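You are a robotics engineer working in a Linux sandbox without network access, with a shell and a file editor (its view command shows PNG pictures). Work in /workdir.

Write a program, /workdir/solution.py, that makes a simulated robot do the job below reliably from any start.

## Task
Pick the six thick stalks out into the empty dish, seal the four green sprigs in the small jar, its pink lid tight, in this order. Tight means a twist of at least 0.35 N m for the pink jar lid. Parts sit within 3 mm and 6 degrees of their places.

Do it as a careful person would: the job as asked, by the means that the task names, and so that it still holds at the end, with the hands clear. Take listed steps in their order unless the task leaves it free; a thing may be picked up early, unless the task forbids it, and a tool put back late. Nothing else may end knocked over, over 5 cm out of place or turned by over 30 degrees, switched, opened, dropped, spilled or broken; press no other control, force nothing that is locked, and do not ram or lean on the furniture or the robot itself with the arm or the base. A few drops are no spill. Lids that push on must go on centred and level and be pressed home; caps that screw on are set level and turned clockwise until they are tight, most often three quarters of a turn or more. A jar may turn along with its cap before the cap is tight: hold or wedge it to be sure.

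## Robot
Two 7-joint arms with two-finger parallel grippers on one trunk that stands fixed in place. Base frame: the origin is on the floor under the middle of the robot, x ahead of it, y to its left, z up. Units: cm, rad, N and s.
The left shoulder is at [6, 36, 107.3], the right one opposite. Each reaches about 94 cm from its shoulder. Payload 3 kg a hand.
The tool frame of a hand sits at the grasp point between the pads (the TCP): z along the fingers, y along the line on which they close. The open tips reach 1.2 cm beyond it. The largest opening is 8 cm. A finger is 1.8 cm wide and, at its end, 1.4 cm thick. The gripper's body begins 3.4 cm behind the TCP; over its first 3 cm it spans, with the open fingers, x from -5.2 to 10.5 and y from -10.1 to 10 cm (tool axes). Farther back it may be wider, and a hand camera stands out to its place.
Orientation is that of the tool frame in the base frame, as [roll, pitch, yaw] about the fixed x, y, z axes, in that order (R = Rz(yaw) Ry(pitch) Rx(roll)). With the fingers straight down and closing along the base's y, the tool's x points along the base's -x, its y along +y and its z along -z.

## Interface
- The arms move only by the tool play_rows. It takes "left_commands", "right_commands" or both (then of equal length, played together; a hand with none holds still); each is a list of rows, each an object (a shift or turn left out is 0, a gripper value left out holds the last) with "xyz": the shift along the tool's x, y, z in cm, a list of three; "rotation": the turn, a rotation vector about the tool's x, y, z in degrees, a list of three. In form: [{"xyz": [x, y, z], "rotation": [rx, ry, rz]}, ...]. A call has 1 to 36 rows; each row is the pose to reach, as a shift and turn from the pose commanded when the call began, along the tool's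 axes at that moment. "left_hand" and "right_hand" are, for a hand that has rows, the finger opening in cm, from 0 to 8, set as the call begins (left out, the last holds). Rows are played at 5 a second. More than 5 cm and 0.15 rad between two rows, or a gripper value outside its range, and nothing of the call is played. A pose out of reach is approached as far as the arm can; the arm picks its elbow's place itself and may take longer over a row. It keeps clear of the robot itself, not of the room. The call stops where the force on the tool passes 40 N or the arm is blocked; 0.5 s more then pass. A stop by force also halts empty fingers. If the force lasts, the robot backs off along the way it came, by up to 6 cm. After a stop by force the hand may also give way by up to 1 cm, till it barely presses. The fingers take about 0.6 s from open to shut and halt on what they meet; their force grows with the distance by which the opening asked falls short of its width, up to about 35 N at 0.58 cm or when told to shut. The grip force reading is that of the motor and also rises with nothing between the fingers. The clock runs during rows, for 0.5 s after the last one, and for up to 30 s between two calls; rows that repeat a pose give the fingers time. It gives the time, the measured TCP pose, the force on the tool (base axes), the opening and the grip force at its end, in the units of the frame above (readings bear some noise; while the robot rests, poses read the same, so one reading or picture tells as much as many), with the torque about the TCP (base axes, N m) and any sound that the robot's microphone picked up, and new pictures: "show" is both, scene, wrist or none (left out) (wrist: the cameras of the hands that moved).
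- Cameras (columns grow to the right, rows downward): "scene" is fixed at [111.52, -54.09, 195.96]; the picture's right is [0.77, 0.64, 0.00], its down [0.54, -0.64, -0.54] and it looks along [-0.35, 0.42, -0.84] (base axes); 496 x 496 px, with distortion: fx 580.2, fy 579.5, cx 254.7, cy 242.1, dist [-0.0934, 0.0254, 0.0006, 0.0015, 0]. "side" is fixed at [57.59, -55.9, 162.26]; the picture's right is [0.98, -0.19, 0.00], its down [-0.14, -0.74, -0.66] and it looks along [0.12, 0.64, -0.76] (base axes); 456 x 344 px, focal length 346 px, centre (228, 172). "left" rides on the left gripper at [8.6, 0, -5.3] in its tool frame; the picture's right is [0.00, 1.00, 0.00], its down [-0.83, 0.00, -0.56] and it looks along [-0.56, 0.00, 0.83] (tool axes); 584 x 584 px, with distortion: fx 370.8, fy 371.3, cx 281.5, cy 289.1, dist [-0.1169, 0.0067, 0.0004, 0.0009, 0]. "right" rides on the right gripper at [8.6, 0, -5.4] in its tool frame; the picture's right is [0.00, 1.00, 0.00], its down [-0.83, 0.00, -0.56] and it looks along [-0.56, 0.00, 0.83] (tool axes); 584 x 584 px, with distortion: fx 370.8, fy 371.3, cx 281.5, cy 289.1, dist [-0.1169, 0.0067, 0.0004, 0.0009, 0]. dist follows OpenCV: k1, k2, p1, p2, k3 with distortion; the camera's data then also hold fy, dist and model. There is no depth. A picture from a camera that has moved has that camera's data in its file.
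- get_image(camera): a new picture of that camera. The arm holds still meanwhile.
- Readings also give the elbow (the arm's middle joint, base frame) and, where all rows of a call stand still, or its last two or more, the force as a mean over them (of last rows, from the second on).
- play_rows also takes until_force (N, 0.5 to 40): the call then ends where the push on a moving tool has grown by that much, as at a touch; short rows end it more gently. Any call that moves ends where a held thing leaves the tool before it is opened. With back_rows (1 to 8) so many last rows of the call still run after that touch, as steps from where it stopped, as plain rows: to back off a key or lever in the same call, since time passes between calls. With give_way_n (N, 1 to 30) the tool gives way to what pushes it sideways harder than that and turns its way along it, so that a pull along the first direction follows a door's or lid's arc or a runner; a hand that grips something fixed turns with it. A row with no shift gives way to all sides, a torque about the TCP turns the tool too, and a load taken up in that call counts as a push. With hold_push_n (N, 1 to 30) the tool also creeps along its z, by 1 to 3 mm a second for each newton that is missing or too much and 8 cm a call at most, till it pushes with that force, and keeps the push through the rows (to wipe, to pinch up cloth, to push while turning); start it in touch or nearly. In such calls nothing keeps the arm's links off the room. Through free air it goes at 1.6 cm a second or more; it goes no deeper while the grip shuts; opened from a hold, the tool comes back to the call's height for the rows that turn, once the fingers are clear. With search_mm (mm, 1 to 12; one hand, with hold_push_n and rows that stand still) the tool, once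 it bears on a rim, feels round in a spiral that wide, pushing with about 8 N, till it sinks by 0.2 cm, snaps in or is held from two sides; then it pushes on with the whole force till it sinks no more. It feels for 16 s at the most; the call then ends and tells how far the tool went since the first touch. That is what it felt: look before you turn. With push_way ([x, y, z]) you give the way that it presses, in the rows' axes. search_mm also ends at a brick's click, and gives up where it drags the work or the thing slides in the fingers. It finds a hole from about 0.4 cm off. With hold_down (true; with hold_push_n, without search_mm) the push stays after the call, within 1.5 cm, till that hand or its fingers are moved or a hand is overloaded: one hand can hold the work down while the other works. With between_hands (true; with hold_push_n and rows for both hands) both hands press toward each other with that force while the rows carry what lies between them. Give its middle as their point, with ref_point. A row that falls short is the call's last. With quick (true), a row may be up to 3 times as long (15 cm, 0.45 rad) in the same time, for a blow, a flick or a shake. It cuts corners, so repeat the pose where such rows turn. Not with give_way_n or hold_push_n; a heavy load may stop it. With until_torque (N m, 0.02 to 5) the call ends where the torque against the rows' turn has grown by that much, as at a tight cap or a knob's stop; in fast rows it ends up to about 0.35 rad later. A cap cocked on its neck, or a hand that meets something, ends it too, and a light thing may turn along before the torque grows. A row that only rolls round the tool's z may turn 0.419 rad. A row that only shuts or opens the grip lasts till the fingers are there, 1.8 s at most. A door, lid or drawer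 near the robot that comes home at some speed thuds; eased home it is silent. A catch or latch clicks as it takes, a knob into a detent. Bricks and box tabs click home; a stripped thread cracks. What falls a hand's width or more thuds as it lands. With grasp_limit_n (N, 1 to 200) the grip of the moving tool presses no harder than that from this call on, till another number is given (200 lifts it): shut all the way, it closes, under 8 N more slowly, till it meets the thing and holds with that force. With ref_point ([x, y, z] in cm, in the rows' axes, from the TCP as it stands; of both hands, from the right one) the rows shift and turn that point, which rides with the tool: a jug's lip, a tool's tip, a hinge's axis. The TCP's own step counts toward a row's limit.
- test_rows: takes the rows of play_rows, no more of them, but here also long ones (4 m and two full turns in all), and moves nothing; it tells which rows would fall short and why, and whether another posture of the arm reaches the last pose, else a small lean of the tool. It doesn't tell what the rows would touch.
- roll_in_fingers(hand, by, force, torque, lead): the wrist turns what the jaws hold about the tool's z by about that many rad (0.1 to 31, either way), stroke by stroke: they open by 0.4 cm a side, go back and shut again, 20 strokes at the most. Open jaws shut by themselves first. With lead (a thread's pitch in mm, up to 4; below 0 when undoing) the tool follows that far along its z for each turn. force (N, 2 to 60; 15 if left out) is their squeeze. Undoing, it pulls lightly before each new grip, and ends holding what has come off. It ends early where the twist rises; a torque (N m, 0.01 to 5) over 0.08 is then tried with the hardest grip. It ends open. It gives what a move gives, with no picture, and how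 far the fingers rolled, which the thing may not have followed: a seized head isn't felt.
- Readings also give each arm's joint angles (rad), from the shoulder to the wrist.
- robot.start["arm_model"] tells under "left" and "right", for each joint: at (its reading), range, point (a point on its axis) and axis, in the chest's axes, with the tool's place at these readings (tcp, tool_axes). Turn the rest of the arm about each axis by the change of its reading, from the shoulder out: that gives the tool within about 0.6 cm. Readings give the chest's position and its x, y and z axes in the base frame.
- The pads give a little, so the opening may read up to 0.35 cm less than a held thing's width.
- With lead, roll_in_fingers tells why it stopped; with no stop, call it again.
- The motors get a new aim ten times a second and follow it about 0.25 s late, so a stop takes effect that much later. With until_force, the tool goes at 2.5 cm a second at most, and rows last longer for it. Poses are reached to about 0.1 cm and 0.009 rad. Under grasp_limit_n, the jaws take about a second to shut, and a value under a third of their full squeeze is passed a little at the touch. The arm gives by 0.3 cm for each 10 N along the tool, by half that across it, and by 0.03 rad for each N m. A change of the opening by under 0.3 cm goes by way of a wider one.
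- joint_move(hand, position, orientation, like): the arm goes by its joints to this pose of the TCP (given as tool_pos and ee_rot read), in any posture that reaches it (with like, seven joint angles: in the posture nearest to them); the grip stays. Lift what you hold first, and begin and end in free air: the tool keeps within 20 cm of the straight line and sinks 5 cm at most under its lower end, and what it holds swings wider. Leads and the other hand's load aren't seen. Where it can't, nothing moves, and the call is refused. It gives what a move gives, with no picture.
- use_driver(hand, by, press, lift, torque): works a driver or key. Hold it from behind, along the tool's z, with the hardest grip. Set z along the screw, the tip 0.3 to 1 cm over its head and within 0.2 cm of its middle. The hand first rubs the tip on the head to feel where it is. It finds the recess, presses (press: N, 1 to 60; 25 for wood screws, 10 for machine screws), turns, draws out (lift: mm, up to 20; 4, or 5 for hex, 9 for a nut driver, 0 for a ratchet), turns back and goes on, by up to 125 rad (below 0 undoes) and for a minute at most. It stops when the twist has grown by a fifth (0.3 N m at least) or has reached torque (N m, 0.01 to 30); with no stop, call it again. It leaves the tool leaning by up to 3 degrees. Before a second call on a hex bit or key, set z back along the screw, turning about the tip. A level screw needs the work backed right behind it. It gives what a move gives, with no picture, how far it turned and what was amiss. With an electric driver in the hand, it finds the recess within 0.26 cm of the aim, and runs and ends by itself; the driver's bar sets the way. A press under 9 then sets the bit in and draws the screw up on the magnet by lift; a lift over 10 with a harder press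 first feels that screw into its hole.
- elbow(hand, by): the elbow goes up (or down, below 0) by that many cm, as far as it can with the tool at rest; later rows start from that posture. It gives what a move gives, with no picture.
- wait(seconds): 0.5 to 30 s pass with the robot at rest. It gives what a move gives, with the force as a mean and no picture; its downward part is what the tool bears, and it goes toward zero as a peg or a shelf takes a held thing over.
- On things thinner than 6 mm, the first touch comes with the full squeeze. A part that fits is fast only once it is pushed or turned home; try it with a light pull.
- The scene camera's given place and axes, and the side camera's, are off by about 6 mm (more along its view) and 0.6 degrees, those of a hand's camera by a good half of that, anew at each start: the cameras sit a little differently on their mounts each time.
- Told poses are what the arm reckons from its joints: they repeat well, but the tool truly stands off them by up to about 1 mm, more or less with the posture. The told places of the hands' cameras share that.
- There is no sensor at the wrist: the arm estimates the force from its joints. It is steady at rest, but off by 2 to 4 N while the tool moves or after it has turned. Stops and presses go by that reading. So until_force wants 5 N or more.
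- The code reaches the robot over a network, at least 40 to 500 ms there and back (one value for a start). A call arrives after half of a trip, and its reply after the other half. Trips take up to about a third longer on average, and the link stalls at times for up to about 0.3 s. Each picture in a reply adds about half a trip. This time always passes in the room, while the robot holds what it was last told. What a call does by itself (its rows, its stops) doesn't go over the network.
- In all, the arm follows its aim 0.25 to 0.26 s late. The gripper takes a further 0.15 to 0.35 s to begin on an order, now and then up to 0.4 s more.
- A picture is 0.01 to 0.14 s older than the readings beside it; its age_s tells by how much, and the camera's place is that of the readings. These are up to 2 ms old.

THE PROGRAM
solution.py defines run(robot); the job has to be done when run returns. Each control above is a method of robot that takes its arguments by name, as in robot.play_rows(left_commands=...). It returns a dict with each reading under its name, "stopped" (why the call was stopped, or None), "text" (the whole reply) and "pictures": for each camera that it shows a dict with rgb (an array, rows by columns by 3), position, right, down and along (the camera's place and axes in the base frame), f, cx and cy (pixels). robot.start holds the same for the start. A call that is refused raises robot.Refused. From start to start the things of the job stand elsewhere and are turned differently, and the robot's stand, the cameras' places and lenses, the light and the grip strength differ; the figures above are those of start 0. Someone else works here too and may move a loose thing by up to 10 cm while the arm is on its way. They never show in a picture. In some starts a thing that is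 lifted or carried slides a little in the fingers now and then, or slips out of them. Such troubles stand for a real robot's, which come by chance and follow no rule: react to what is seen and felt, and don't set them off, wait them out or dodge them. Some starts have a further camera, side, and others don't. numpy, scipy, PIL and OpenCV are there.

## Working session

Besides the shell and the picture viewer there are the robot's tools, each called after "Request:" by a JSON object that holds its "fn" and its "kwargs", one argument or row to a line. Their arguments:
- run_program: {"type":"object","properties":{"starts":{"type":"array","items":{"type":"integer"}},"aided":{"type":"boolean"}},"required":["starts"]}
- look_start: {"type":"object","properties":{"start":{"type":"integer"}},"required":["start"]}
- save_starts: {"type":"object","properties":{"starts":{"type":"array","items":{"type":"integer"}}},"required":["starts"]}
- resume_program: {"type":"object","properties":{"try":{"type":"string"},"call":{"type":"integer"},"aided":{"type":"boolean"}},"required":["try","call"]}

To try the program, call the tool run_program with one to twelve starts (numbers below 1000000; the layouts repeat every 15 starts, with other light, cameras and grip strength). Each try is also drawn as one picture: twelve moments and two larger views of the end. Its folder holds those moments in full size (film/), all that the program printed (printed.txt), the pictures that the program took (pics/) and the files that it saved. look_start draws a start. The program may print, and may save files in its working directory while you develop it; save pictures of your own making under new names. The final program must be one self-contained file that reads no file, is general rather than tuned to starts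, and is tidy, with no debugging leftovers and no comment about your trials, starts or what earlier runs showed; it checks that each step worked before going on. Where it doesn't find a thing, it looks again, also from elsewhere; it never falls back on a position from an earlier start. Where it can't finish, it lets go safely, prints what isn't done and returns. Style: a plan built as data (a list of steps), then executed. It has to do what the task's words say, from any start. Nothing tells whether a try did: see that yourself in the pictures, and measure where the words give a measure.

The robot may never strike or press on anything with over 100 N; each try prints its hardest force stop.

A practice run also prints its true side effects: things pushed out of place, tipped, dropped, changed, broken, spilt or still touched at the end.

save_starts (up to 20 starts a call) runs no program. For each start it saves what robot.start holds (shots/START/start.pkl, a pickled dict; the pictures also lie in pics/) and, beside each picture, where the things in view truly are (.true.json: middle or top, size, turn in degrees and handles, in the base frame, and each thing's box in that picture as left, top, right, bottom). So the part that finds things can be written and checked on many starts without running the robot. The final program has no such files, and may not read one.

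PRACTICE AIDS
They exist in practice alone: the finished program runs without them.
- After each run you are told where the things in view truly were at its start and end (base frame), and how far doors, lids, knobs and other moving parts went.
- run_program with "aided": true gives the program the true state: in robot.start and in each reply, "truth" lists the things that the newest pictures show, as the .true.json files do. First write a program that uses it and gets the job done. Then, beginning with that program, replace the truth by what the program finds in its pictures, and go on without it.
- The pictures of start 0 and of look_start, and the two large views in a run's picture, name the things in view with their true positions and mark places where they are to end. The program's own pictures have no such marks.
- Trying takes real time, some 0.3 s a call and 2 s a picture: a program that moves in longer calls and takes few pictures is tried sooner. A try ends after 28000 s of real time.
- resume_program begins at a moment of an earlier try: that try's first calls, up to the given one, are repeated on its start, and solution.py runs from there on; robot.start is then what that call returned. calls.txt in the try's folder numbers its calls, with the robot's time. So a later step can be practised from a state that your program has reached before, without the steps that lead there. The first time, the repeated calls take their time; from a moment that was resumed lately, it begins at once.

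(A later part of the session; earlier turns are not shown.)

```bash
cd /workdir && cat src/h_job.py
```

```text
# ---------------------------------------------------------------- the job

class Job(Scout):
    """The steps of the job."""

    def __init__(self, robot):
        super().__init__(robot)
        self.slid = {"tray": np.zeros(2), "dish": np.zeros(2)}
        self.jar_home = self.lid_level = self.lid_seat = None
        self.laid, self.misses = [], []

    def let_go(self):
        """Put whatever is held back where it was taken, and raise the hands."""
        for arm in self.out:
            if arm.holding:
                place, axes = arm.taken_at
                with suppress(Failed):
                    if norm(arm.place - place) > 0.5:
                        arm.travel(place + 12 * UP, axes, place[2] + 12)
                        arm.feel_down(place, 1.5)
                arm.release(arm.width + 0.8)
            arm.move(at_height(arm.place, max(arm.place[2], self.ceiling)), step=2)

    # ---- making room

    def slide(self, name, shift):
        """Slide the tray or the dish along one of its axes, with the open fingers against the inside of its rim."""
        pan, way = getattr(self.bench, name), shift / norm(shift)
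        rim = pan.centre + way * (abs(pan.axes @ way) @ pan.size[:2] / 2 - PAN_FLANGE)
        start = at_height(rim - 2.15 * way, pan.top + 0.55)
        end = start + at_height(1.15 * way + shift, 0)
        axes, pitch, _ = tilted(bearing(way) / DEG + np.array([0, 180]), range(-24, 25, 6), [0])
        ends = end - 1.2 * (axes[..., 2] + UP)
        cost = abs(pitch) / 10 + Obstacles(self.bench, end, pan).cost(ends, axes, 5)
        pose = min((best_pose([arm], ends, axes, 5, cost + arm.strain(ends + start - end, axes)) for arm in self.arms),
                   key=lambda pose: pose.cost + 0.3 * (pose.arm not in self.out))
        say("slide", name, shift, pose.cost) #DBG
        if pose.cost == np.inf:
            raise Failed(f"the {name} cannot be slid")
        self.go(pose.arm, pose.place + start - end, pose.axes, opening=pose.opening)
        pose.arm.lower(pose.place + start - end)
        pose.arm.follow([(pose.place, pose.axes), (pose.place - at_height(0.6 * way, 0), pose.axes)], step=0.3)
        self.place_pan(name, replace(pan, centre=pan.centre + shift))
        self.slid[name] = self.slid[name] + shift

    def slide_back(self, piece=None):
        """Undo the slides of the dish and the tray, but for those that give this piece room."""
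        for name in ("dish", "tray"):
            pan = getattr(self.bench, name)
            for way in pan.ways:
                length = self.slid[name] @ way
                if length < 0.8 or piece and max(pan.outside(piece.centre) + 0.5, -1) < pan.outside(piece.centre - way) < 16:
                    continue
                self.locate_pan(name, self.nearest(pan.centre))
                self.slide(name, -length * way)

    def free_slides(self, name, way):
        """The shifts, the least first, by which a pan can go this way without meeting anything or straying far."""
        pan, shifts = getattr(self.bench, name), []
        rim, normals = pan.outline()
        for length in (1.2, 2.2, 3.2, 4.4):
            ahead = rim[normals @ way > 0.3] + (length + 0.3) * way
            if self.bench.tops(ahead, pan).max() > pan.table + 2.6 or self.slid[name] @ way + length > 4.5:
                break
            shifts.append(length * way)
        return shifts

    def slides_away(self, name, piece):
        """The shifts, none among them, that take a pan away from a piece beside it."""
        pan = getattr(self.bench, name)
        if piece.floor > pan.table or pan.outside(piece.centre) > pan.size[2] * 2.4:
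            return [np.zeros(2)]
        return [np.zeros(2)] + self.free_slides(name, max(pan.ways, key=lambda way: pan.outside(piece.centre - way)))

    def in_the_way(self, name, shift):
        """The pieces on the table that a pan would push along if it were slid so."""
        pan = getattr(self.bench, name)
        return [piece for piece in self.bench.pieces if piece.floor == pan.table and piece.score > 0.5 and shift.any()
                and pan.outside(piece.spine[:, :2] - shift).min() < piece.width / 2 - PAN_WALL]

    def sweep(self, pan):
        """Run the shut fingers along the inside of a pan's walls, so that a stalk that leans there falls flat."""
        corners = (np.divide(pan.size[:2], 2) - 3.7) * [(1, 1), (-1, 1), (-1, -1), (1, -1)]
        corners = at_height(pan.centre + corners @ pan.axes, pan.table + 0.45 * pan.size[2])
        axes, pitch, _ = tilted(pan.yaw / DEG + np.arange(0, 360, 90), (-12, 0, 12), [0])
        obstacles = Obstacles(self.bench, pan.centre, pan, 28)
        for side in zip(corners, np.roll(corners, -1, 0)):
            way = np.linspace(*side, 9)[:, None] - 1.2 * axes[..., 2]
            cost = abs(pitch) / 10 + np.max([obstacles.cost(places, axes, 0) for places in way], 0)
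            pose = min((best_pose([arm], way[0], axes, 0, cost + arm.strain(way[-1], axes)) for arm in self.arms),
                       key=lambda pose: pose.cost)
            say("sweep", *side, pose.cost) #DBG
            if pose.cost < np.inf:
                self.go(pose.arm, pose.place, pose.axes, opening=0)
                with suppress(Failed):
                    pose.arm.lower(pose.place)
                    pose.arm.lower(pose.place + side[1] - side[0])

    def uncover(self):
        """Sweep the pans, and draw them toward the robot to show what lies under their far flanges."""
        self.slide_back()
        for name in self.slid:
            self.locate_pan(name, self.nearest(getattr(self.bench, name).centre))
            pan = getattr(self.bench, name)
            self.sweep(pan)
            shifts = self.free_slides(name, min(pan.ways, key=lambda way: way @ self.bench.tray.axes[0]))[:3]
            if shifts:
                self.slide(name, shifts[-1])

    def drag(self, piece, shift, pose, stroke):
        """Draw a piece along the floor, under the shut fingertips or ahead of the parted ones."""
        self.go(pose.arm, pose.place, pose.axes, opening=pose.opening)
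        level = pose.arm.feel_down(pose.place, 0.8) or 0.0
        say("drag", shift, pose.opening, pose.cost, level) #DBG
        start = pose.place + UP * (min(level, 0.3) + 0.08 if pose.opening else min(level, 0.5) - 0.13)
        pose.arm.follow([(place, pose.axes) for place in (start, start + stroke, start + stroke + UP)], step=0.25)
        piece.centre = piece.centre + shift

    def scrape(self, piece):
        """Drag a piece away from the tray's wall, once a nudge has set that wall beside the tips. Returns whether it did."""
        tray, inset = self.bench.tray, -self.bench.tray.outside(piece.centre)
        way = max(tray.ways, key=lambda way: tray.outside(piece.centre - way))
        axes = tilted(bearing(way) / DEG + np.array([0, 180]), range(-9, 10, 3), [0])[0]
        places = at_height(piece.centre + (3 - inset) * way, piece.floor + piece.width) - 1.2 * axes[..., 2]
        cost = Obstacles(replace(self.bench, pieces=[]), piece.centre, tray).cost(places, axes, 0)
        pose = best_pose(self.arms, places, axes, 0, cost - 12 * axes[:, :2, 2] @ way)
        say("scrape", inset, way, pose.cost) #DBG
        if not 2 < inset < 3.6 or pose.cost == np.inf:
            return False
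        clear, nudge = (pose.place + at_height(gap * way, 0.85) for gap in (0.8, -0.24))
        self.go(pose.arm, clear, pose.axes, opening=0)
        pose.arm.lower(clear)
        pose.arm.follow([(nudge, pose.axes), (clear, pose.axes)], step=0.2)
        self.drag(piece, 4 * way, pose, at_height(4 * way, 0))
        return True

    def make_room(self, piece, cost, handicap):
        """Slide a pan, set the jar aside or drag the piece if that gives a better grasp. Returns whether it did."""
        def bother(remedy):
            tray, dish, jar, drag = remedy
            return (1.5 * jar + 0.6 * drag.any() + sum(0.5 * s.any() + 0.1 * norm(s) for s in (tray, dish, drag))
                    + 0.6 * len(self.in_the_way("tray", tray) + self.in_the_way("dish", dish)))

        bench, best = self.bench, None
        drags = [length * heading(bench.tray.yaw + k * np.pi / 4) for length in (2.5, 5) for k in range(8)]
        outward = piece.centre - bench.tray.centre
        drags = [np.zeros(2)] + [drag for drag in drags if norm(outward + drag) < norm(outward) + 1.2]
        for remedy in sorted(itertools.product(self.slides_away("tray", piece), self.slides_away("dish", piece),
                                               {False, norm(piece.centre - bench.jar) < 14}, drags), key=bother)[1:140]:
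            tray, dish, jar, drag = remedy
            total = bother(remedy)
            changed = replace(bench, tray=replace(bench.tray, centre=bench.tray.centre + tray),
                              dish=replace(bench.dish, centre=bench.dish.centre + dish), jar=None if jar else bench.jar)
            if total < cost and drag.any():
                total += 0.5 * plan_drag(changed, piece, drag, self.arms)[0].cost
            if total < cost:
                total += plan_grasp(changed, replace(piece, centre=piece.centre + drag), self.arms, handicap).cost
            if total < cost:
                cost, best = total, remedy
        if best is None:
            return False
        tray, dish, jar, drag = best
        say("remedy", *best, cost) #DBG
        if jar:
            self.set_jar_aside(piece.centre)
        for name, shift in (("tray", tray), ("dish", dish)):
            for other in self.in_the_way(name, shift):
                self.put_down(other, self.pick(other, bench.tray.centre))
            if shift.any():
                self.slide(name, shift)
        if not (jar or tray.any() or dish.any()):
            self.drag(piece, drag, *plan_drag(bench, piece, drag, self.arms))
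        return True

    def spot_for_jar(self, merit):
        """The free place beside the tray that has the most merit, a function of its room and its position."""
        bench, arm = self.bench, self.nearest(self.bench.jar)
        grid = Grid(bench.tray.centre, (20, 54), 0.3, bench.tray.yaw)
        room = ndimage.distance_transform_edt(bench.tops(grid.xy, bench.jar) == 0) * grid.cell
        beyond = (grid.xy - grid.centre) @ grid.axes[0]
        free = (room > 4.0) & (beyond > -7) & (arm.slack(at_height(grid.xy, bench.table + 6), FINGERS_DOWN) > 1.5)
        if not free.any():
            raise Failed("there is no free place for the jar")
        return grid.xy[free][merit(room[free], grid.xy[free]).argmax()]

    def set_jar_aside(self, avoid):
        """Carry the open jar, upright, to a roomy place well away from avoid."""
        bench, arm = self.bench, self.nearest(self.bench.jar)
        height = bench.table + JAR_HEIGHT - 2.4
        self.locate_jar(arm)
        spot = self.spot_for_jar(lambda room, xy: np.minimum(room, 9) + np.minimum(norm(xy - avoid), 14)
                                 - 0.25 * norm(xy - bench.jar))
        if self.jar_home is None:
            self.jar_home = bench.jar
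        say("move jar", bench.jar, spot) #DBG
        self.take_round(plan_upright(bench, at_height(bench.jar, height), 8, [arm], bench.jar), JAR_RADIUS, 20)
        self.stand_jar(arm, spot, height)
        self.locate_jar(arm)

    def take_round(self, pose, radius, force):
        """Grip the jar or the lid from above."""
        if pose.cost == np.inf:
            raise Failed("there is no room for the hand")
        self.go(pose.arm, pose.place, pose.axes, opening=pose.opening)
        pose.arm.lower(pose.place)
        if abs(pose.arm.grip(force) - 2 * radius) > 0.5:
            raise Failed("the fingers did not close on the jar or its lid")

    def leave_round(self, arm):
        """Let go of the standing jar or its lid. A dip wipes it off a pad, till the lid is seen clear of both."""
        grid, aside = Grid((0, 0), (2, 4.2), 0.05), 0.0
        arm.release(8)
        for _ in range(4):
            place = arm.place + aside * arm.axes[:, 1]
            arm.follow([(goal, arm.axes) for goal in (arm.place - 0.6 * UP, place - 0.6 * UP, place)], step=0.2)
            pink = arm.picture().in_hand("pink", grid, 0) > 0.4
            aside = grid.xy[pink, 1].mean() if pink.mean() > 0.3 else 0.0
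            say("aside", aside, pink.mean()) #DBG
            if abs(aside) < 0.6:
                break
        arm.move(at_height(arm.place, self.ceiling), step=1)

    def stand_jar(self, arm, spot, height):
        """Stand the held jar on the table, carrying it just high enough; height is that of the tool once it stands."""
        bench = self.bench
        pose = plan_upright(bench, at_height(spot, height), 8, [arm], bench.jar)
        way = np.linspace(arm.place[:2], spot, 40)[:, None] + 4 * heading(np.arange(12) * np.pi / 6)
        above = height + max(bench.tops(way, bench.jar).max() - bench.table, 1) + 1.2
        arm.travel(at_height(spot, above), pose.axes, above)
        if arm.feel_down(at_height(spot, height), 1.0) is None:
            raise Failed("the jar did not meet the table")
        self.leave_round(arm)
        bench.jar = spot

    # ---- stalks and sprigs

    def missed(self, piece):
        return sum(piece.distance(xy) < 0.6 for xy in self.misses)

    def pick(self, piece, goal):
        """Take a piece, by choice with the arm that reaches the goal. Returns the grasp."""
        def handicap(arm):
            return 0.8 * ramp(norm(goal - arm.shoulder[:2]), 78, 92)

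        self.bench.pieces.remove(piece)
        for bearable in (1.7 - 1.2 * self.missed(piece), 2.6, 3.6, np.inf):
            piece, views = self.inspect(piece)
            self.bench.pieces = [other for other in self.bench.pieces if not piece.matches(other)]
            grasp = plan_grasp(self.bench, piece, self.arms, handicap)
            say("  plan", grasp.dbg) #DBG
            if grasp.cost <= bearable or not (self.make_room(piece, grasp.cost + max(1.7 - bearable, 0), handicap)
                                              or grasp.cost > 3.6 and self.scrape(piece)):
                break
        if grasp.cost == np.inf:
            raise Failed(f"there is no room for the hand at a {piece.kind}")
        arm = grasp.arm
        self.go(arm, grasp.place, grasp.axes, opening=grasp.opening)
        arm.lower(grasp.place + UP * (4 + piece.width))
        across = heading(piece.yaw + np.pi / 2) * (piece.kind == "stalk")
        shift = (self.sight_piece(piece, views + [arm.picture()] * 6).centre - piece.centre) @ across
        level = arm.feel_down(grasp.place + at_height(np.clip(shift, -0.25, 0.25) * across, 0), piece.width + 0.6)
        say("  touch", level) #DBG
        arm.move(at_height(arm.place, grasp.place[2] + (level or 0) + grasp.lift))
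        width = arm.grip(10, 0.28 if piece.kind == "stalk" else 1.55)
        say("  width", width, "litter", grasp.litter) #DBG
        if not (0.4 < width < 0.75 or 6 < width < 7.6 if piece.kind == "stalk" else 1.5 < width < 3.4):
            raise Failed(f"the fingers did not close on a {piece.kind} alone")
        arm.move(arm.place + UP * 5, step=1)
        return grasp

    def lay(self, grasp, pan, crowding):
        """Put the held piece down in a pan. Returns the points along it, or None if the arm does not reach."""
        pose = plan_laying(self.bench, pan, grasp, crowding)
        say("  lay", pose.place, np.round(pose.axes[2, :2] / DEG), pose.cost) #DBG
        if pose.cost == np.inf:
            return None
        self.go(pose.arm, pose.place, pose.axes)
        pose.arm.lower(pose.place)
        pose.arm.release(pose.opening)
        pose.arm.move(pose.place + 4 * UP, step=1)
        return pose.place + grasp.load @ pose.axes.T

    def put_down(self, piece, grasp):
        """Put the held piece down on a bare part of the tray that both arms reach."""
        bench, arm = self.bench, grasp.arm
        views = self.locate_pan("tray", arm, self.look_round(arm, at_height(bench.tray.centre, bench.table), 27, 2))
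        grid = Grid(bench.tray.centre, 17, 0.2)
        leaves = blur(fuse((view.sample(points, view.tint("tan") + view.tint("green"))[0], weight)
                           for view, points, weight in sightings(views, bench.pans, grid, 0.4))[0], 5)

        def crowding(load):
            slack = np.min([each.slack(load[:, 3], FINGERS_DOWN) for each in self.arms], 0)
            return (4 * leaves[grid.cells(load)].mean(1) + 0.3 * np.maximum(2 - slack, 0)
                    + ramp(bench.tray.outside(load[:, 3]), -7, -5))

        load = self.lay(grasp, bench.tray, crowding)
        if load is None:
            raise Failed("the tray is out of reach")
        bench.pieces.append(replace(piece, centre=load[3, :2], yaw=bearing(load[6] - load[0]), score=1.0,
                                    floor=bench.table + PAN_FLOOR, put_down=piece.put_down + 1))

    def into_dish(self, grasp):
        """Lay a held stalk across the dish, apart from the others. Returns whether the arm reaches that far."""
        def crowding(load):
            askew = np.sin(bearing(load[:, 6] - load[:, 0]) - self.bench.dish.yaw)
            slot = wrap((load[:, 3, :2] - self.bench.dish.centre) @ self.bench.dish.axes[1], 2.2)
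            return (0.8 * abs(askew) + 0.2 * abs(slot)
                    + sum(3 * ramp(stalk.distance(load).min(1), 1.8, 0.6) for stalk in self.laid))

        self.locate_pan("dish", grasp.arm)
        return self.lay(grasp, self.bench.dish, crowding) is not None

    def into_jar(self, grasp):
        """Let a held sprig go in the jar's mouth. Returns whether the arm reaches that far."""
        bench, arm = self.bench, grasp.arm
        axes, pitch, _ = tilted(range(0, 360, 15), range(-24, 25, 6), [0])
        lowest = (gripper_points(arm.width + 1) @ axes[:, 2].T).min(0)
        places = at_height(bench.jar - (axes @ grasp.load[3])[:, :2], bench.table + JAR_HEIGHT + 0.35 - lowest)
        swing = abs(arm.twist(places, yaw_and_lean(axes)[0]) - arm.twist(arm.place, arm.yaw))
        pose = best_pose([arm], places, axes, arm.width + 1, abs(pitch) / 10 + 0.1 * swing)
        if pose.cost > 4:
            return False
        offset = pose.place - at_height(bench.jar, 0)
        self.locate_jar(arm)
        self.go(arm, at_height(bench.jar, 0) + offset, pose.axes)
        arm.lower(at_height(bench.jar, 0) + offset)
        arm.release(pose.opening)
        return True

    def count_in_dish(self, brought, closely):
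        """How many of the stalks that were brought to the dish lie in it."""
        self.laid = self.stalks_in_dish(self.locate_pan("dish", self.out[0]))
        if closely or len(self.laid) != brought:
            middle = at_height(self.bench.dish.centre, self.bench.table)
            self.laid = self.stalks_in_dish(self.look_round(self.nearest(middle), middle, 23))
        return min(len(self.laid), brought)

    def bring(self, piece, vessel):
        """Take one piece toward its vessel. Returns whether it may have got there."""
        grasp = None
        try:
            self.slide_back(piece)
            grasp = self.pick(piece, vessel)
            among_leaves = piece.floor > self.bench.table and grasp.arm.width < 4 and piece.put_down < 2
            deliver = self.into_dish if piece.kind == "stalk" else self.into_jar
            leafy = among_leaves and (grasp.litter > 0.13 or self.carries_leaves(grasp.arm, piece.kind))
            if not leafy and deliver(grasp):
                return True
            self.put_down(piece, grasp)
            return False
        except Failed as why:
            say("SETBACK", why) #DBG
            dropped = grasp is not None and not grasp.arm.holding
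            spot = grasp.arm.place[:2] if dropped else piece.centre
            self.misses.append(piece.centre)
            self.let_go()
            found = self.search(piece.kind, spot)
            return dropped and found < 1 and norm(spot - vessel) < 18

    def gather(self, kind, count):
        """Bring so many stalks into the dish, or so many sprigs into the jar."""
        def promise(piece):
            behind_tray = (piece.centre - bench.tray.centre) @ bench.tray.axes[0] > TRAY_SIZE[0] / 2
            return piece.score * 0.6 ** (self.missed(piece) + behind_tray)

        bench, unchecked, jar_view, known_misses = self.bench, False, None, len(self.misses)
        brought = done = surveys = 0
        for _ in range(4 * count + 8):
            with suppress(Failed):
                if unchecked:
                    last = done + 1 == count
                    done = (self.count_in_dish(brought, last) if kind == "stalk"
                            else done + self.jar_gained(*jar_view, last))
                    unchecked = False
                if done >= count:
                    return
                piece = max((piece for piece in bench.pieces if piece.kind == kind), key=promise, default=None)
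                if piece and (promise(piece) > 0.17 or len(self.misses) <= known_misses + surveys):
                    say("PIECE", done, describe(piece)) #DBG
                    unchecked = self.bring(piece, bench.dish.centre if kind == "stalk" else bench.jar)
                    brought, jar_view = brought + unchecked, self.jar_view
                elif surveys < 4:
                    known_misses, surveys = len(self.misses), surveys + 1
                    if surveys % 2 == 0:
                        self.uncover()
                    self.survey()
        raise Failed(f"only {done} of the {count} {kind}s are in place")

    def look_into_jar(self):
        self.locate_jar(self.nearest(self.bench.jar))

    # ---- the lid

    def feel_lid(self, arm):
        """Feel with the shut fingers how high over the table the lid on the jar sits."""
        place = at_height(self.bench.jar, self.bench.table + LID_SEATED + LID_HEIGHT + 1.2)
        self.go(arm, place, attitude(arm.yaw_for(place, arm.twist(place, arm.yaw))))
        arm.release(0)
        level = arm.feel_down(place, 1.8)
        arm.move(at_height(place, self.ceiling), step=2)
        say("lid height", level) #DBG
        if level is None:
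            raise Failed("the lid is not on the jar")
        return LID_SEATED + level

    def take_lid(self, arm):
        bench = self.bench
        if bench.lid is None:
            self.survey()
        if bench.lid is None:
            raise Failed("the lid is not in sight")
        self.locate_jar(arm, 3)
        near, bench.lid = bench.lid, None
        bench.lid = self.locate_lid(arm, near, LID_HEIGHT)
        place = at_height(bench.lid, floor_at(bench.pans, bench.lid) + LID_GRIP)
        if plan_upright(bench, place, 7, [arm], bench.lid).cost > 1.5 and norm(bench.lid - bench.jar) < 14:
            self.set_jar_aside(bench.lid)
            self.locate_jar(arm, 3)
        self.take_round(plan_upright(bench, place, 7, [arm], bench.lid), LID_RADIUS, 200)

    def lower_lid(self, arm):
        """Lower the held lid onto the jar's neck, feeling round if it lands on the rim, and let it settle."""
        bench = self.bench
        place = at_height(bench.jar, bench.table + LID_RESTING + LID_GRIP)
        self.go(arm, place, attitude(arm.yaw_for(place, arm.twist(place, arm.yaw))))
        found, score = find_mouth([arm.picture()], Grid(place, 5, 0.04), bench.table + JAR_HEIGHT, JAR_MOUTH)
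        say("jar under lid", found - bench.jar, score) #DBG
        if norm(found - bench.jar) > 0.5:
            self.locate_jar(arm, 3)
            place[:2] = bench.jar
            self.go(arm, place, attitude(arm.yaw_for(place, 0)))
        for offset in [np.zeros(2), *(0.2 * heading(np.arange(5) * 4 * np.pi / 5))]:
            level = arm.feel_down(place + at_height(offset, 0), 1.5)
            say("lid on", level) #DBG
            if level is None:
                break
            if level < 0.45:
                self.leave_round(arm)
                return
            arm.move(at_height(arm.place, place[2] + 1.6), step=0.5)
        raise Failed("the lid did not go onto the neck")

    def set_lid(self):
        """Set the lid level on the jar's neck, unless it lies there already."""
        bench, arm = self.bench, self.nearest(self.bench.jar)
        top = LID_RESTING + LID_HEIGHT
        views = self.look_round(arm, at_height(bench.jar, bench.table + top), 16, 2)
        if find_lid(views, bench.pans, Grid(bench.jar, 4.5, 0.15), top) is None:
            self.take_lid(arm)
            self.lower_lid(arm)
        self.lid_level, origin = self.feel_lid(arm), arm.taken_at
        if self.lid_level > LID_RESTING + 0.4:
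            self.grip_lid(arm, 0)
            arm.taken_at = origin
            raise Failed("the lid does not sit level on the neck")
        bench.lid, self.lid_seat = None, self.lid_level - LID_RESTING + LID_SEATED

    def grip_lid(self, arm, twist):
        """Find the jar by its lid, and grip the lid with the wrist wound up by twist."""
        bench = self.bench
        bench.jar = self.locate_lid(arm, bench.jar, self.lid_level + LID_HEIGHT)
        place = at_height(bench.jar, bench.table + self.lid_level + LID_GRIP)
        self.take_round(Grasp(arm, place, attitude(arm.yaw_for(place, twist)), 7.6, 0), LID_RADIUS, 200)

    def screw(self, arm, angle, **options):
        arm.follow([(arm.place - UP * LID_LEAD * part / (2 * np.pi), turn(-UP * part) @ arm.axes)
                    for part in np.linspace(0, angle, int(angle) + 2)[1:]], **options)

    def run_lid_down(self):
        """Turn the lid down till it is near its seat, pressing on it so that the table holds the jar."""
        arm = self.nearest(self.bench.jar)
        self.grip_lid(arm, np.pi)
        self.screw(arm, 270 * DEG, hold_push_n=22)
        self.leave_round(arm)
        self.lid_level = self.feel_lid(arm)
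        if self.lid_level > self.lid_seat + 0.15:
            raise Failed("the lid is not yet near its seat")

    def meeting(self, helper):
        """The helper's pose, level and as near to the jar's place as it reaches, for holding the lifted jar."""
        between = np.mean([arm.shoulder[:2] for arm in self.arms], 0) + (56, 0)
        for xy in np.linspace(self.bench.jar, between, 30):
            way = heading(helper.azimuth(xy) - helper.outward * 55 * DEG)
            place, axes = at_height(xy, self.bench.table + 17), attitude(bearing(way), way * np.pi / 2)
            if helper.slack(place, axes) > 9:
                break
        return place, axes

    def tighten(self, twist):
        """Lift the jar by its lid, hold it with the other hand, turn the lid up to twist (N m) and stand it down."""
        bench, arm = self.bench, self.nearest(self.bench.jar)
        helper, = (other for other in self.arms if other is not arm)
        self.grip_lid(arm, 100 * DEG)
        height, felt = arm.place[2], 0.0
        place, axes = self.meeting(helper)
        top, waiting = place + 5 * UP, place - 14 * axes[:, 2]
        behind = place - 26 * axes[:, 2] + 4 * UP, attitude(bearing(axes[:, 2]))
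        self.use(arm, helper)
        helper.travel(*behind, self.ceiling, opening=8)
        try:
            helper.move(waiting, axes)
            arm.travel(top, attitude(arm.yaw_for(top, 100 * DEG)), height + 6)
            helper.move(place, axes, step=2)
            say("helper", helper.measured()[0] - place, helper.read("joint angles")) #DBG
            if abs(helper.grip(200) - 2 * JAR_RADIUS) > 0.5:
                raise Failed("the jar did not come along with its lid")
            rest, turned = helper.read("moment")[2], 0.0
            while felt < twist and turned < 220 * DEG:
                angle = (6 if felt < 0.15 else 3) * DEG
                self.screw(arm, angle)
                felt, turned = abs(arm.reply[f"{helper.side}_moment"][2] - rest), turned + angle
                say("twist", turned / DEG, felt, arm.reply[f"{helper.side}_ft_force"], arm.read("moment")) #DBG
        finally:
            helper.release(8)
            helper.move(waiting, axes, step=2)
        home = bench.jar if self.jar_home is None else self.jar_home
        arm.move(at_height(top, height + 6))
        self.stand_jar(arm, self.spot_for_jar(lambda room, xy: -norm(xy - home)), height)
        helper.move(*behind)
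        if felt < twist:
            raise Failed("the lid did not come tight")

    def check_jar(self):
        """See that the closed jar stands, and feel that its lid is down on its seat."""
        arm = self.nearest(self.bench.jar)
        self.bench.jar = self.locate_lid(arm, self.bench.jar, LID_SEATED + LID_HEIGHT)
        if self.feel_lid(arm) > self.lid_seat + 0.2:
            raise Failed("the lid is not on its seat")


# The steps: (what is done, by which method, with which arguments, in how many attempts at the most).
PLAN = [
    ("find the tray", Job.find_tray, {}, 2),
    ("find the things on the bench", Job.survey, {}, 3),
    ("pick the six stalks into the dish", Job.gather, {"kind": "stalk", "count": 6}, 1),
    ("look into the empty jar", Job.look_into_jar, {}, 2),
    ("put the four sprigs into the jar", Job.gather, {"kind": "sprig", "count": 4}, 1),
    ("slide the tray and the dish back", Job.slide_back, {}, 3),
    ("set the lid on the jar", Job.set_lid, {}, 4),
    ("run the lid down its thread", Job.run_lid_down, {}, 3),
    ("tighten the lid", Job.tighten, {"twist": 0.6}, 3),
    ("check the closed jar", Job.check_jar, {}, 2),
    ("take the hands away", Job.use, {}, 2),
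]


def run(robot):
    job = Job(robot)
    for number, (name, step, arguments, attempts) in enumerate(PLAN):
        for _ in range(attempts):
            try:
                step(job, **arguments)
                break
            except Failed as why:
                print(f"Could not {name}: {why}.")
                with suppress(Failed):
                    job.let_go()
        else:
            print(f"Not done: {'; '.join(name for name, *_ in PLAN[number:])}.")
            return
    print("Done.")
```

```bash
cd /workdir && cat src/a_head.py src/c_arm.py src/g_look.py
```

```text
"""Pick six stalks into the empty dish, then seal four sprigs in the small jar.

Lengths are in cm, angles in rad and places in the base frame unless said otherwise.
"""
import itertools
from contextlib import suppress
from dataclasses import dataclass, field, replace

import cv2
import numpy as np
from scipy import ndimage
from scipy.optimize import least_squares, minimize
from scipy.spatial.transform import Rotation

DEG = np.pi / 180
UP = np.array([0.0, 0.0, 1.0])
FINGERS_DOWN = np.diag([-1.0, 1.0, -1.0])

TRAY_SIZE, DISH_SIZE = (22.6, 32.0, 4.5), (17.0, 22.6, 3.0)
PAN_CORNER, PAN_FLANGE, PAN_WALL, PAN_FLOOR = 3.5, 1.45, 2.6, 0.3
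JAR_RADIUS, JAR_HEIGHT, JAR_MOUTH = 2.9, 8.8, 2.58
BIG_JAR_RADIUS, BIG_JAR_HEIGHT, BIG_JAR_MOUTH = 3.8, 10.5, 3.4
LID_RADIUS, LID_HEIGHT, LID_GRIP, LID_LEAD = 3.0, 1.6, 1.45, 0.4
LID_RESTING, LID_SEATED = 7.9, 7.51
STALK_LENGTH, STALK_WIDTH = 7.0, 0.55
SPRIG_LENGTH, SPRIG_WIDTH = 3.1, 1.9
TRAVEL_HEIGHT = 14.0

# Edges of a finger as its camera sees them, in tool axes, with y counted from the pad.
FINGER_EDGES = [[(0.98, 0.25, 0.92), (0.98, 1.37, 0.92), (0.98, 1.37, -0.44), (0.97, 2.21, -1.6)],
                [(0.98, 0.86, 0.82), (0.98, 0.86, -0.47), (0.97, 1.36, -1.6)],
                [(0.98, 0.86, -0.47), (-0.98, 0.86, -0.47), (-0.97, 1.36, -1.6)]]
# Outlines of the gripper's body across the tool's z: (least x, greatest x, half of y, z).
BODY_SECTIONS = [(-2.0, 2.0, 10.1, -3.4), (-2.5, 2.5, 10.1, -4.6), (-5.2, 10.5, 2.1, -4.6), (-3.1, 3.1, 10.3, -6.5),
                 (-5.2, 10.5, 2.1, -8.2), (-3.1, 3.1, 10.3, -10.0), (-5.0, 5.0, 5.0, -11.0)]


class Failed(Exception):
    """A step could not be done."""


# ---------------------------------------------------------------- geometry

def turn(vector):
    return Rotation.from_rotvec(vector).as_matrix()


def heading(angle):
    return np.stack([np.cos(angle), np.sin(angle)], -1)


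def bearing(vector):
    return np.arctan2(vector[..., 1], vector[..., 0])


def wrap(angle, period=2 * np.pi):
    return (angle + period / 2) % period - period / 2


def norm(vector):
    return np.linalg.norm(vector, axis=-1)


def at_height(xy, z):
    xy = np.asarray(xy, float)[..., :2]
    return np.concatenate([xy, np.broadcast_to(z, xy.shape[:-1])[..., None]], -1)


def attitude(yaw, lean=(0.0, 0.0)):
    """Tool axes: fingers down, turned by yaw, then tipped so that they point toward lean."""
    return turn([lean[1], -lean[0], 0.0]) @ turn(UP * yaw) @ FINGERS_DOWN


def yaw_and_lean(axes):
    yaw = np.arctan2(-axes[..., 1, 0] - axes[..., 0, 1], axes[..., 1, 1] - axes[..., 0, 0])
    return yaw, axes[..., :2, 2] / np.sinc(np.arccos(np.clip(-axes[..., 2:, 2], -1, 1)) / np.pi)


def climb(score, start, step):
    """The nearest maximum of score, and its value."""
    start = np.asarray(start, float)
    corners = start + np.vstack([np.zeros(len(start)), np.eye(len(start)) * step])
    best = minimize(lambda x: -score(x), start, method="Nelder-Mead",
                    options={"initial_simplex": corners, "xatol": 0.003, "fatol": 1.0})
    return best.x, -best.fun


# ---------------------------------------------------------------- arms

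class Arm:
    """One arm with its gripper and camera. It keeps track of the pose last commanded."""

    YAW_SPAN, MOST_SLACK = 142 * DEG, 44

    def __init__(self, robot, side):
        self.robot, self.side, self.camera = robot, side, Camera()
        self.reply, self.holding, self.pressing, self.taken_at = robot.start, False, False, None
        self.empty_width = 0.0
        model = robot.start["arm_model"][side]
        joints, fingers = np.array(model["point"]), np.array(model["tool_axes"])[2]
        self.shoulder = robot.start["chest position"] + joints[0] @ np.array(robot.start["chest axes"])
        self.outward = np.sign(self.shoulder[1])
        self.length = norm(joints[3] - joints[1]) + norm(joints[4] - joints[3])
        hand = model["tcp"] - joints[4]
        self.hand_length = hand @ fingers
        self.wrist_offset = norm(hand - self.hand_length * fingers)
        self.middle_yaw = np.mean(model["range"][6]) * -(fingers @ model["axis"][6])
        self.place, self.axes = self.measured()
        self.eye = (robot.start["pictures"][side]["position"] - self.place) @ self.axes

    def call(self, control, **arguments):
        self.pressing = "hold_push_n" in arguments
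        try:
            self.reply = getattr(self.robot, control)(**arguments)
        except self.robot.Refused as why:
            raise Failed(str(why)) from why

    def read(self, name):
        return self.reply[f"{self.side}_{name}"]

    def measured(self):
        return np.array(self.read("tool_pos")), Rotation.from_euler("xyz", self.read("ee_rot")).as_matrix()

    @property
    def width(self):
        return self.read("grip_width")

    @property
    def yaw(self):
        return yaw_and_lean(self.axes)[0]

    def azimuth(self, place):
        return bearing(np.asarray(place)[..., :2] - self.shoulder[:2])

    def slack(self, place, axes):
        """How much farther the arm could stretch in this pose."""
        fingers = axes[..., 2]
        back = place - self.hand_length * fingers - self.shoulder
        along = (back * fingers).sum(-1)
        across = norm(back - along[..., None] * fingers)
        return self.length - np.hypot(along, across - self.wrist_offset)

    def within_reach(self, place, axes, margin):
        """The pose, shifted if the arm would have less slack than margin or be folded up."""
        slack = self.slack(place, axes)
        shift = slack - np.clip(slack, margin, self.MOST_SLACK)
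        return place + at_height(shift * heading(self.azimuth(place)), 0), axes

    def twist(self, place, yaw):
        """How far the last joint is from the middle of its range."""
        return wrap(yaw - self.azimuth(place) - self.middle_yaw)

    def yaw_for(self, place, twist):
        return self.azimuth(place) + self.middle_yaw + np.clip(twist, -self.YAW_SPAN, self.YAW_SPAN)

    def strain(self, place, axes):
        """A cost for poses near the limits of the arm; infinite beyond them."""
        slack, twist = self.slack(place, axes), abs(self.twist(place, yaw_and_lean(axes)[0])) / self.YAW_SPAN
        crossed = ramp(-self.outward * self.azimuth(place), 42 * DEG, 55 * DEG)
        cost = 0.6 * ramp(slack, 2, 0.3) + 3 * ramp(slack - self.MOST_SLACK, 1, 8) + 0.3 * twist ** 4 + 3 * crossed
        return np.where((slack > 0.3) & (twist < 1), cost, np.inf)

    def follow(self, waypoints, step=4.0, opening=None, **options):
        """Move through (place, axes) waypoints. Returns whether a touch, if one was asked for, ended the move."""
        path, place, axes = [], self.place, self.axes
        step, swing = (min(step, 2.5), 0.11) if self.holding else (step, 0.14)
        for goal, goal_axes in waypoints:
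            spin = Rotation.from_matrix(axes.T @ goal_axes).as_rotvec()
            count = int(np.ceil(max(norm(goal - place) / step, norm(spin) / swing, 1e-6)))
            path += [(place + (goal - place) * t, axes @ turn(spin * t)) for t in np.arange(1, count + 1) / count]
            place, axes = path[-1]
        for first in range(0, len(path), 36):
            part = path[first:first + 36]
            rows = [{"xyz": (self.axes.T @ (p - self.place)).tolist(),
                     "rotation": Rotation.from_matrix(self.axes.T @ a).as_rotvec(degrees=True).tolist()}
                    for p, a in part]
            order = {f"{self.side}_commands": rows}
            if opening is not None and first == 0:
                order[f"{self.side}_hand"] = float(min(opening, 8))
            self.call("play_rows", **order, **options)
            self.settle(*part[-1])
            stopped = self.reply["stopped"]
            note_reply(self) #DBG
            if self.holding and (self.width < self.empty_width or "left the" in (stopped or "")):
                self.holding = False
                raise Failed("the load slipped out of the fingers")
            if stopped and "until_force" not in options:
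                raise Failed(stopped)
            if stopped:
                return True
            if norm(self.place - part[-1][0]) > 0.9:
                raise Failed("the arm fell short")
        return False

    def settle(self, goal, goal_axes):
        """Work out the commanded pose after a call, which may have ended part of the way along."""
        place, axes = self.measured()
        if self.reply["stopped"]:
            way = goal - self.place
            self.place = self.place + way * ((place - self.place) @ way) / max(way @ way, 1e-9)
        else:
            self.place, self.axes = goal, goal_axes
        if norm(place - self.place) > 0.45:
            self.place = place
        if Rotation.from_matrix(self.axes.T @ axes).magnitude() > 0.04:
            self.axes = axes

    def move(self, place, axes=None, **options):
        return self.follow([(place, self.axes if axes is None else axes)], **options)

    def travel(self, place, axes, height, **options):
        """Rise to height, cross over turning the wrist the way its range allows, and come down."""
        start, end = (at_height(p, max(p[2], height)) for p in (self.place, place))
        (yaw0, lean0), (yaw1, lean1) = yaw_and_lean(self.axes), yaw_and_lean(axes)
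        yaw1 = yaw0 + self.twist(end, yaw1) - self.twist(start, yaw0) + self.azimuth(end) - self.azimuth(start)
        legs = int(np.ceil(abs(yaw1 - yaw0) / 1.1 + 1e-6))
        route = [(start + (end - start) * t, attitude(yaw0 + (yaw1 - yaw0) * t, lean0 + (lean1 - lean0) * t))
                 for t in np.linspace(0, 1, legs + 1)]
        self.follow([self.within_reach(*pose, 0.3) for pose in route] + [(place, axes)], **options)
        self.place, self.axes = self.measured()

    def untangle(self, height):
        """If the elbow or the forearm has wandered round, rise and go back to the plain posture."""
        joints, azimuth = self.read("joint angles"), self.azimuth(self.place)
        if max(abs(joints[0] - azimuth * -self.outward), abs(joints[2]), abs(joints[4]) - 0.4) < 1.6:
            return
        place = at_height(self.shoulder[:2] + 66 * heading(azimuth), height)
        axes = attitude(self.yaw_for(place, np.clip(self.twist(self.place, self.yaw), -1.5, 1.5)))
        self.move(at_height(self.place, max(self.place[2], height - 5)))
        with suppress(Failed):
            self.call("joint_move", hand=self.side, position=place.tolist(),
                      orientation=Rotation.from_matrix(axes).as_euler("xyz").tolist(),
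                      like=[float(azimuth * -self.outward), 0.5, 0, 1.6, 0, 1, float(np.clip(joints[6], -1.5, 1.5))])
        self.place, self.axes = self.measured()
        say("UNTANGLE", joints, self.read("joint angles"), self.reply["stopped"], self.holding) #DBG

    def lower(self, place):
        """Come down to a place in free air, giving up at the first touch."""
        if self.move(place, step=0.45, until_force=9):
            raise Failed("something is in the way")

    def feel_down(self, place, span):
        """Feel for a surface within span of the place's height. Returns how far above it that is, or None."""
        self.lower(place + UP * span)
        if not self.move(place - UP, step=0.1, until_force=6):
            return None
        return self.measured()[0][2] - place[2]

    def grip(self, force, opening=3.0):
        """Close the fingers toward this opening. Returns the width at which they halt."""
        self.empty_width = opening + 0.09
        try:
            self.follow([(self.place, self.axes)] * 8, opening=opening, grasp_limit_n=force)
        finally:
            self.holding, self.taken_at = self.width > self.empty_width, (self.place, self.axes)
        return self.width

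    def release(self, opening):
        """Open the fingers, and take back the depth that a press has left in the commanded pose."""
        pressed, self.holding = self.pressing, False
        self.follow([(self.place, self.axes)] * 4, opening=opening)
        if pressed:
            with suppress(Failed):
                self.move(self.place + 1.1 * UP)
            self.place, self.axes = self.measured()

    def picture(self):
        reply = self.robot.get_image(camera=self.side)
        note_picture(self, reply) #DBG
        return View(reply["pictures"][self.side], self.camera, self.measured(), self.width)

    def viewpoint(self, target, distance, yaw, oblique):
        """The pose in which the camera sees the target past the fingers, looking toward yaw and off the vertical."""
        aim = 23 * DEG
        yaw = self.yaw_for(target, self.twist(target, yaw))
        for lean in np.arange(0, 40, 3) * (DEG if self.slack(target, FINGERS_DOWN) < 20 else -DEG / 2):
            axes = attitude(yaw, heading(yaw) * (oblique - aim) + heading(self.azimuth(target)) * lean)
            place = target - axes @ (self.eye + distance * np.array([-np.sin(aim), 0, np.cos(aim)]))
            if 1.5 < self.slack(place, axes) < self.MOST_SLACK - 4:
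                break
        return self.within_reach(place, axes, 1.5)


# ---------------------------------------------------------------- looking the bench over

# First views from high up: (reach from the shoulder, degrees outward), in rounds.
OVERVIEW = [[(42, 20), (48, 2), (55, -12), (61, -23)], [(50, 55), (55, 35), (61, 18)], [(40, -35), (50, -35), (61, -5)]]
# Views of the bench: (beyond the tray's middle, to its left, distance, turn of the hand, slant), angles in degrees.
SURVEY = ([(-8, left, 30, 0, 12) for left in (-30, -10, 10, 30)] + [(22, left, 32, 0, 28) for left in (30, 16, 2, -14)]
          + [(0, left, 20, 80, 15) for left in (-7, 7)] + [(13, left, 33, 165, -6) for left in (30, 10, -10, -30)]
          + [(0, left, 20, 165, 8) for left in (-7, 7)])
WIDER_SURVEY = [(beyond, left, 32, spin, 8) for left in (-44, 48) for beyond, spin in ((-6, 0), (8, 150))]


class Scout:
    """The robot's arms, and what their cameras have seen of the bench."""

    def __init__(self, robot):
        self.robot = robot
        self.arms = [Arm(robot, side) for side in ("left", "right")]
        self.out = list(self.arms)
        self.bench, self.jar_view, self.surveys = None, None, 0

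    @property
    def ceiling(self):
        return self.bench.table + TRAVEL_HEIGHT if self.bench else 0.0

    def nearest(self, xy):
        return min(self.arms, key=lambda arm: norm(xy[:2] - arm.shoulder[:2]))

    def use(self, *arms):
        """Park whichever arm is not wanted over the bench."""
        for arm in self.out:
            if arm not in arms:
                azimuth = arm.azimuth(self.bench.tray.centre) + arm.outward * 58 * DEG
                place = at_height(arm.shoulder[:2] + 61 * heading(azimuth), self.bench.table + 38)
                arm.untangle(self.ceiling + 12)
                arm.travel(place, attitude(azimuth), place[2])
        self.out = list(arms)

    def go(self, arm, place, axes, **options):
        """Bring an arm over a place, no lower than the height at which it clears everything."""
        self.use(arm)
        arm.untangle(self.ceiling + 12)
        arm.travel(at_height(place, max(place[2], self.ceiling)), axes, self.ceiling, **options)

    def look(self, arm, target, distance, yaw, oblique, **options):
        self.go(arm, *arm.viewpoint(target, distance, yaw, oblique * DEG), **options)
        return arm.picture()

    def look_round(self, arm, target, distance, count=3):
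        twists = np.linspace(-1, 1, count) * (count - 1) / count * np.pi
        return [self.look(arm, target, distance, arm.yaw_for(target, twist), 14)
                for twist in (twists if arm.twist(arm.place, arm.yaw) < 0 else -twists)]

    def find_tray(self):
        """Look the bench over from high up, which also gives the table's height."""
        def hover(arm, reach, azimuth):
            way = heading(arm.outward * azimuth * DEG)
            place = arm.shoulder + at_height(reach * way, 13)
            arm.travel(place, attitude(bearing(way), -10 * DEG * way), place[2], opening=8)
            return arm

        views = []
        for arm in self.arms:
            hover(arm, *OVERVIEW[0][0])
        for stations in OVERVIEW:
            for arm in self.arms:
                views += [hover(arm, *station).picture() for station in stations]
                hover(arm, 35, 20)
            for table in itertools.islice(surfaces(calibrate(views)), 4):
                tray = find_pan(views, TRAY_SIZE, table, Grid((55, 0), (55, 95), 0.3))
                say("first table", table, tray and (tray.centre, tray.score)) #DBG
                if tray:
                    self.bench = Bench(tray.facing(bearing(tray.centre)))
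                    return
        raise Failed("the tray is not in sight")

    def survey(self):
        """Look at the whole bench from near and find everything anew. Each repeat looks wider and from elsewhere."""
        bench, again = self.bench, self.surveys
        self.surveys += 1
        middle = bench.tray.centre + min(again, 3) * heading(2.4 * again)
        views = []
        for arm in sorted(self.arms, key=lambda arm: arm not in self.out):
            for beyond, left, distance, spin, oblique in SURVEY + WIDER_SURVEY * (again > 0):
                xy = middle + np.dot((beyond, left), bench.tray.axes)
                if self.nearest(xy) is arm:
                    yaw = arm.azimuth(xy) - arm.outward * spin * DEG + 0.4 * np.sin(2.4 * again)
                    views.append(self.look(arm, at_height(xy, bench.table), distance, yaw, oblique, opening=8))
        if bench.dish is None:
            self.tune_cameras(views)
        coarse, medium, fine = (Grid(bench.tray.centre + 2 * bench.tray.axes[0], (29 if again else 21, 54), cell,
                                     bench.tray.yaw) for cell in (0.3, 0.12, 0.08))
        tray = find_pan(views, TRAY_SIZE, bench.table, coarse)
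        dish = tray and find_pan(views, DISH_SIZE, bench.table, coarse, tray)
        jar, score = find_mouth(views, medium, bench.table + JAR_HEIGHT, JAR_MOUTH)
        say("survey", again, "table", bench.table, "tray", tray and (tray.centre, tray.score), "dish", dish and (dish.centre, dish.score), "jar", jar, score) #DBG
        if not dish or score < 0.25:
            raise Failed("the tray, the dish or the jar is not in sight")
        bench.tray, bench.dish, bench.jar = tray.facing(bench.tray.yaw), dish, jar
        bench.lid = find_lid(views, bench.pans, medium, LID_HEIGHT)
        bench.pieces = self.loose("stalk", views, fine) + self.loose("sprig", views, medium)
        say(" ".join(describe(p) for p in bench.pieces)) #DBG
        bench.clutter = self.map_clutter(views)

    def tune_cameras(self, views):
        """Refine the cameras' mounts and the table's height, and take the bare table as grey."""
        tray = self.bench.tray
        tray.table = next(surfaces(calibrate(views)), tray.table)
        around = Grid(tray.centre, (16, 30), 0.5, tray.yaw).xy
        around = at_height(around[tray.outside(around) > 3], tray.table)[None]
        for camera in {view.camera for view in views}:
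            samples = [view.sample(around, view.chroma()) for view in views if view.camera is camera]
            camera.cast = camera.cast + np.median(np.concatenate([chroma[ok] for chroma, ok in samples]), 0)

    def map_clutter(self, views):
        """The tops of the things that are no part of the job. The open glass jar shows by its mouth alone."""
        bench, tray = self.bench, self.bench.tray
        grid = Grid(tray.centre + 10 * tray.axes[0], (26, 56), 0.4, tray.yaw)
        known = [(grid.xy - tray.centre) @ tray.axes[0] < -TRAY_SIZE[0] / 2]
        known += [pan.outside(grid.xy) < 1.5 for pan in bench.pans]
        known += [norm(grid.xy - centre) < 4 for centre in (bench.jar, bench.lid) if centre is not None]
        known += [piece.distance(grid.xy) < piece.width / 2 + 1 for piece in bench.pieces if piece.score > 0.5]
        tops = find_clutter(views, bench.table, grid, ~np.any(known, 0))
        behind = Grid(tray.centre + 25 * tray.axes[0], (12, 40), 0.12, tray.yaw)
        glass, score = find_mouth(views, behind, bench.table + BIG_JAR_HEIGHT, BIG_JAR_MOUTH)
        say("big jar", glass, score) #DBG
        if score > 0.27:
            tops[norm(grid.xy - glass) < BIG_JAR_RADIUS + 0.6] = bench.table + BIG_JAR_HEIGHT + 0.5
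        return grid, tops

    def loose(self, kind, views, grid):
        """The pieces of a kind on the grid that are not yet in their vessel."""
        bench = self.bench
        if kind == "sprig":
            return find_sprigs(views, bench.pans, grid, bench.jar)
        return [stalk for stalk in find_stalks(views, bench.pans, grid) if bench.dish.outside(stalk.centre) > -2]

    def search(self, kind, xy):
        """Find the pieces of a kind around a place anew. Returns how many more of them lie there than were known."""
        def near(piece):
            return piece.kind == kind and norm(piece.centre - xy[:2]) < 12.5

        bench = self.bench
        views = self.look_round(self.nearest(xy), at_height(xy, bench.table), 26)
        found = list(filter(near, self.loose(kind, views, Grid(xy, 16, 0.08))))
        gain = sum(piece.score > 0.4 for piece in found) - sum(piece.score > 0.4 for piece in filter(near, bench.pieces))
        bench.pieces = [piece for piece in bench.pieces if not near(piece)] + found
        say("search", xy, gain, " ".join(describe(p) for p in found)) #DBG
        return gain

    def place_pan(self, name, pan):
        """Note a pan's new place; what lies in it has gone along."""
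        was = getattr(self.bench, name)
        for piece in self.bench.pieces:
            if was.outside(piece.centre) < -2:
                piece.centre = piece.centre + pan.centre - was.centre
        setattr(self.bench, name, pan.facing(was.yaw))

    def locate_pan(self, name, arm, views=None):
        """Find the tray or the dish again. Returns the views that show it."""
        bench, pan = self.bench, getattr(self.bench, name)
        target = at_height(pan.centre, pan.top)
        views = views or [self.look(arm, target, pan.size[1] + 3, arm.yaw, 12)]
        found, score = fit_pan(views, pan, 0.15)
        say("  ", name, found.centre, found.yaw / DEG, score) #DBG
        if score < 0.58:
            views = self.look_round(arm, target, 36)
            found = find_pan(views, pan.size, pan.table, Grid(target, 34, 0.3), bench.tray if name == "dish" else None)
            say("  refound", found and (found.centre, found.yaw / DEG, found.score)) #DBG
        if not found:
            raise Failed(f"the {name} is not in sight")
        self.place_pan(name, found)
        return views

    def locate_jar(self, arm, count=1):
        """Find the open jar again, from so many sides. Returns how far it is from where it was."""
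        bench, was, top = self.bench, self.bench.jar, self.bench.table + JAR_HEIGHT
        mouth = at_height(was, top)
        for _ in range(3):
            views = self.look_round(arm, mouth, 15, count) if count > 1 else [self.look(arm, mouth, 15, arm.yaw, 20)]
            found, score = find_mouth(views, Grid(mouth, 5, 0.04), top, JAR_MOUTH)
            say("jar", found, score, error("sample jar", found)) #DBG
            if score > 0.09 and norm(found - mouth[:2]) < 0.7:
                bench.jar, self.jar_view = found, (arm, views[0])
                return norm(found - was)
            views = self.look_round(arm, at_height(was, top), 28, 4)
            mouth = at_height(find_mouth(views, Grid(was, 16, 0.1), top, JAR_MOUTH)[0], top)
        raise Failed("the jar is not in sight")

    def locate_lid(self, arm, xy, height):
        """Find the lid near a place, its top this high over the table."""
        bench = self.bench
        for distance in (20, 32, 20, 20):
            views = self.look_round(arm, at_height(xy, bench.table + height), distance, 2 if distance == 20 else 3)
            found = find_lid(views, bench.pans, Grid(xy, 16, 0.15), height)
            if found is not None and norm(found - xy) < 1.5 and distance == 20:
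                say(error("pink jar lid", found)) #DBG
                return found
            xy = xy if found is None else found
        raise Failed("the lid is not in sight")

    def sight_piece(self, piece, views):
        """The piece as these views show it, near where it is thought to lie."""
        found = [other for other in self.loose(piece.kind, views, Grid(piece.centre, 7, 0.06, piece.yaw))
                 if piece.matches(other)]
        note_sighting(piece, views) #DBG
        if not found:
            raise Failed(f"no {piece.kind} lies there")
        say("  sight", describe(found[0])) #DBG
        return found[0]

    def inspect(self, piece):
        """Look at a piece from close by, and at the vessels that stand near it."""
        bench, arm = self.bench, self.nearest(piece.centre)
        if norm(piece.centre - bench.jar) < 18:
            self.locate_jar(arm)
        views = self.look_round(arm, at_height(piece.centre, piece.floor), 19, 2 if piece.score > 0.7 else 3)
        for name in ("tray", "dish"):
            if abs(getattr(bench, name).outside(piece.centre)) < 6:
                self.locate_pan(name, arm, views)
        return self.sight_piece(piece, views), views

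    def stalks_in_dish(self, views):
        dish = self.bench.dish
        stalks = find_stalks(views, self.bench.pans, Grid(dish.centre, np.divide(dish.size[:2], 2), 0.08, dish.yaw))
        say("  in dish", np.array([stalk.score for stalk in stalks])) #DBG
        return [stalk for stalk in stalks if stalk.score > 0.42 and dish.outside(stalk.centre) < -2]

    def jar_gained(self, arm, before, closely):
        """Whether a sprig has come into the jar since the arm took that view of it, and not to lie beside it."""
        bench = self.bench
        self.go(arm, *before.tool_pose)
        change = green_change(before, arm.picture(), bench.jar, bench.table + 2.5)
        moved = self.locate_jar(arm) > 0.7
        say("  jar change", change, moved) #DBG
        if change > 1.2 and not (closely or moved):
            return True
        return self.search("sprig", bench.jar) < 1 and (change > 1.2 or moved)

    def carries_leaves(self, arm, kind):
        """Whether tan shows beside the held piece against two parts of the table beyond the tray."""
        tray, grid = self.bench.tray, Grid((1, 0), (2.5, 1.5), 0.04)
        views = [self.look(arm, at_height(tray.centre + np.dot((1, left), tray.axes), tray.top), 18, tray.yaw, 38)
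                 for left in (-3, 3)]
        tan = np.min([view.in_hand("tan", grid, 0.8) for view in views], 0)
        leaves = ndimage.binary_opening((tan > 0.3) & (abs(grid.xy[..., 1]) > 0.4), iterations=3)
        say("  leaves", leaves.sum() * grid.cell ** 2) #DBG
        return leaves.sum() * grid.cell ** 2 > (0.22 if kind == "stalk" else 0.04)
```

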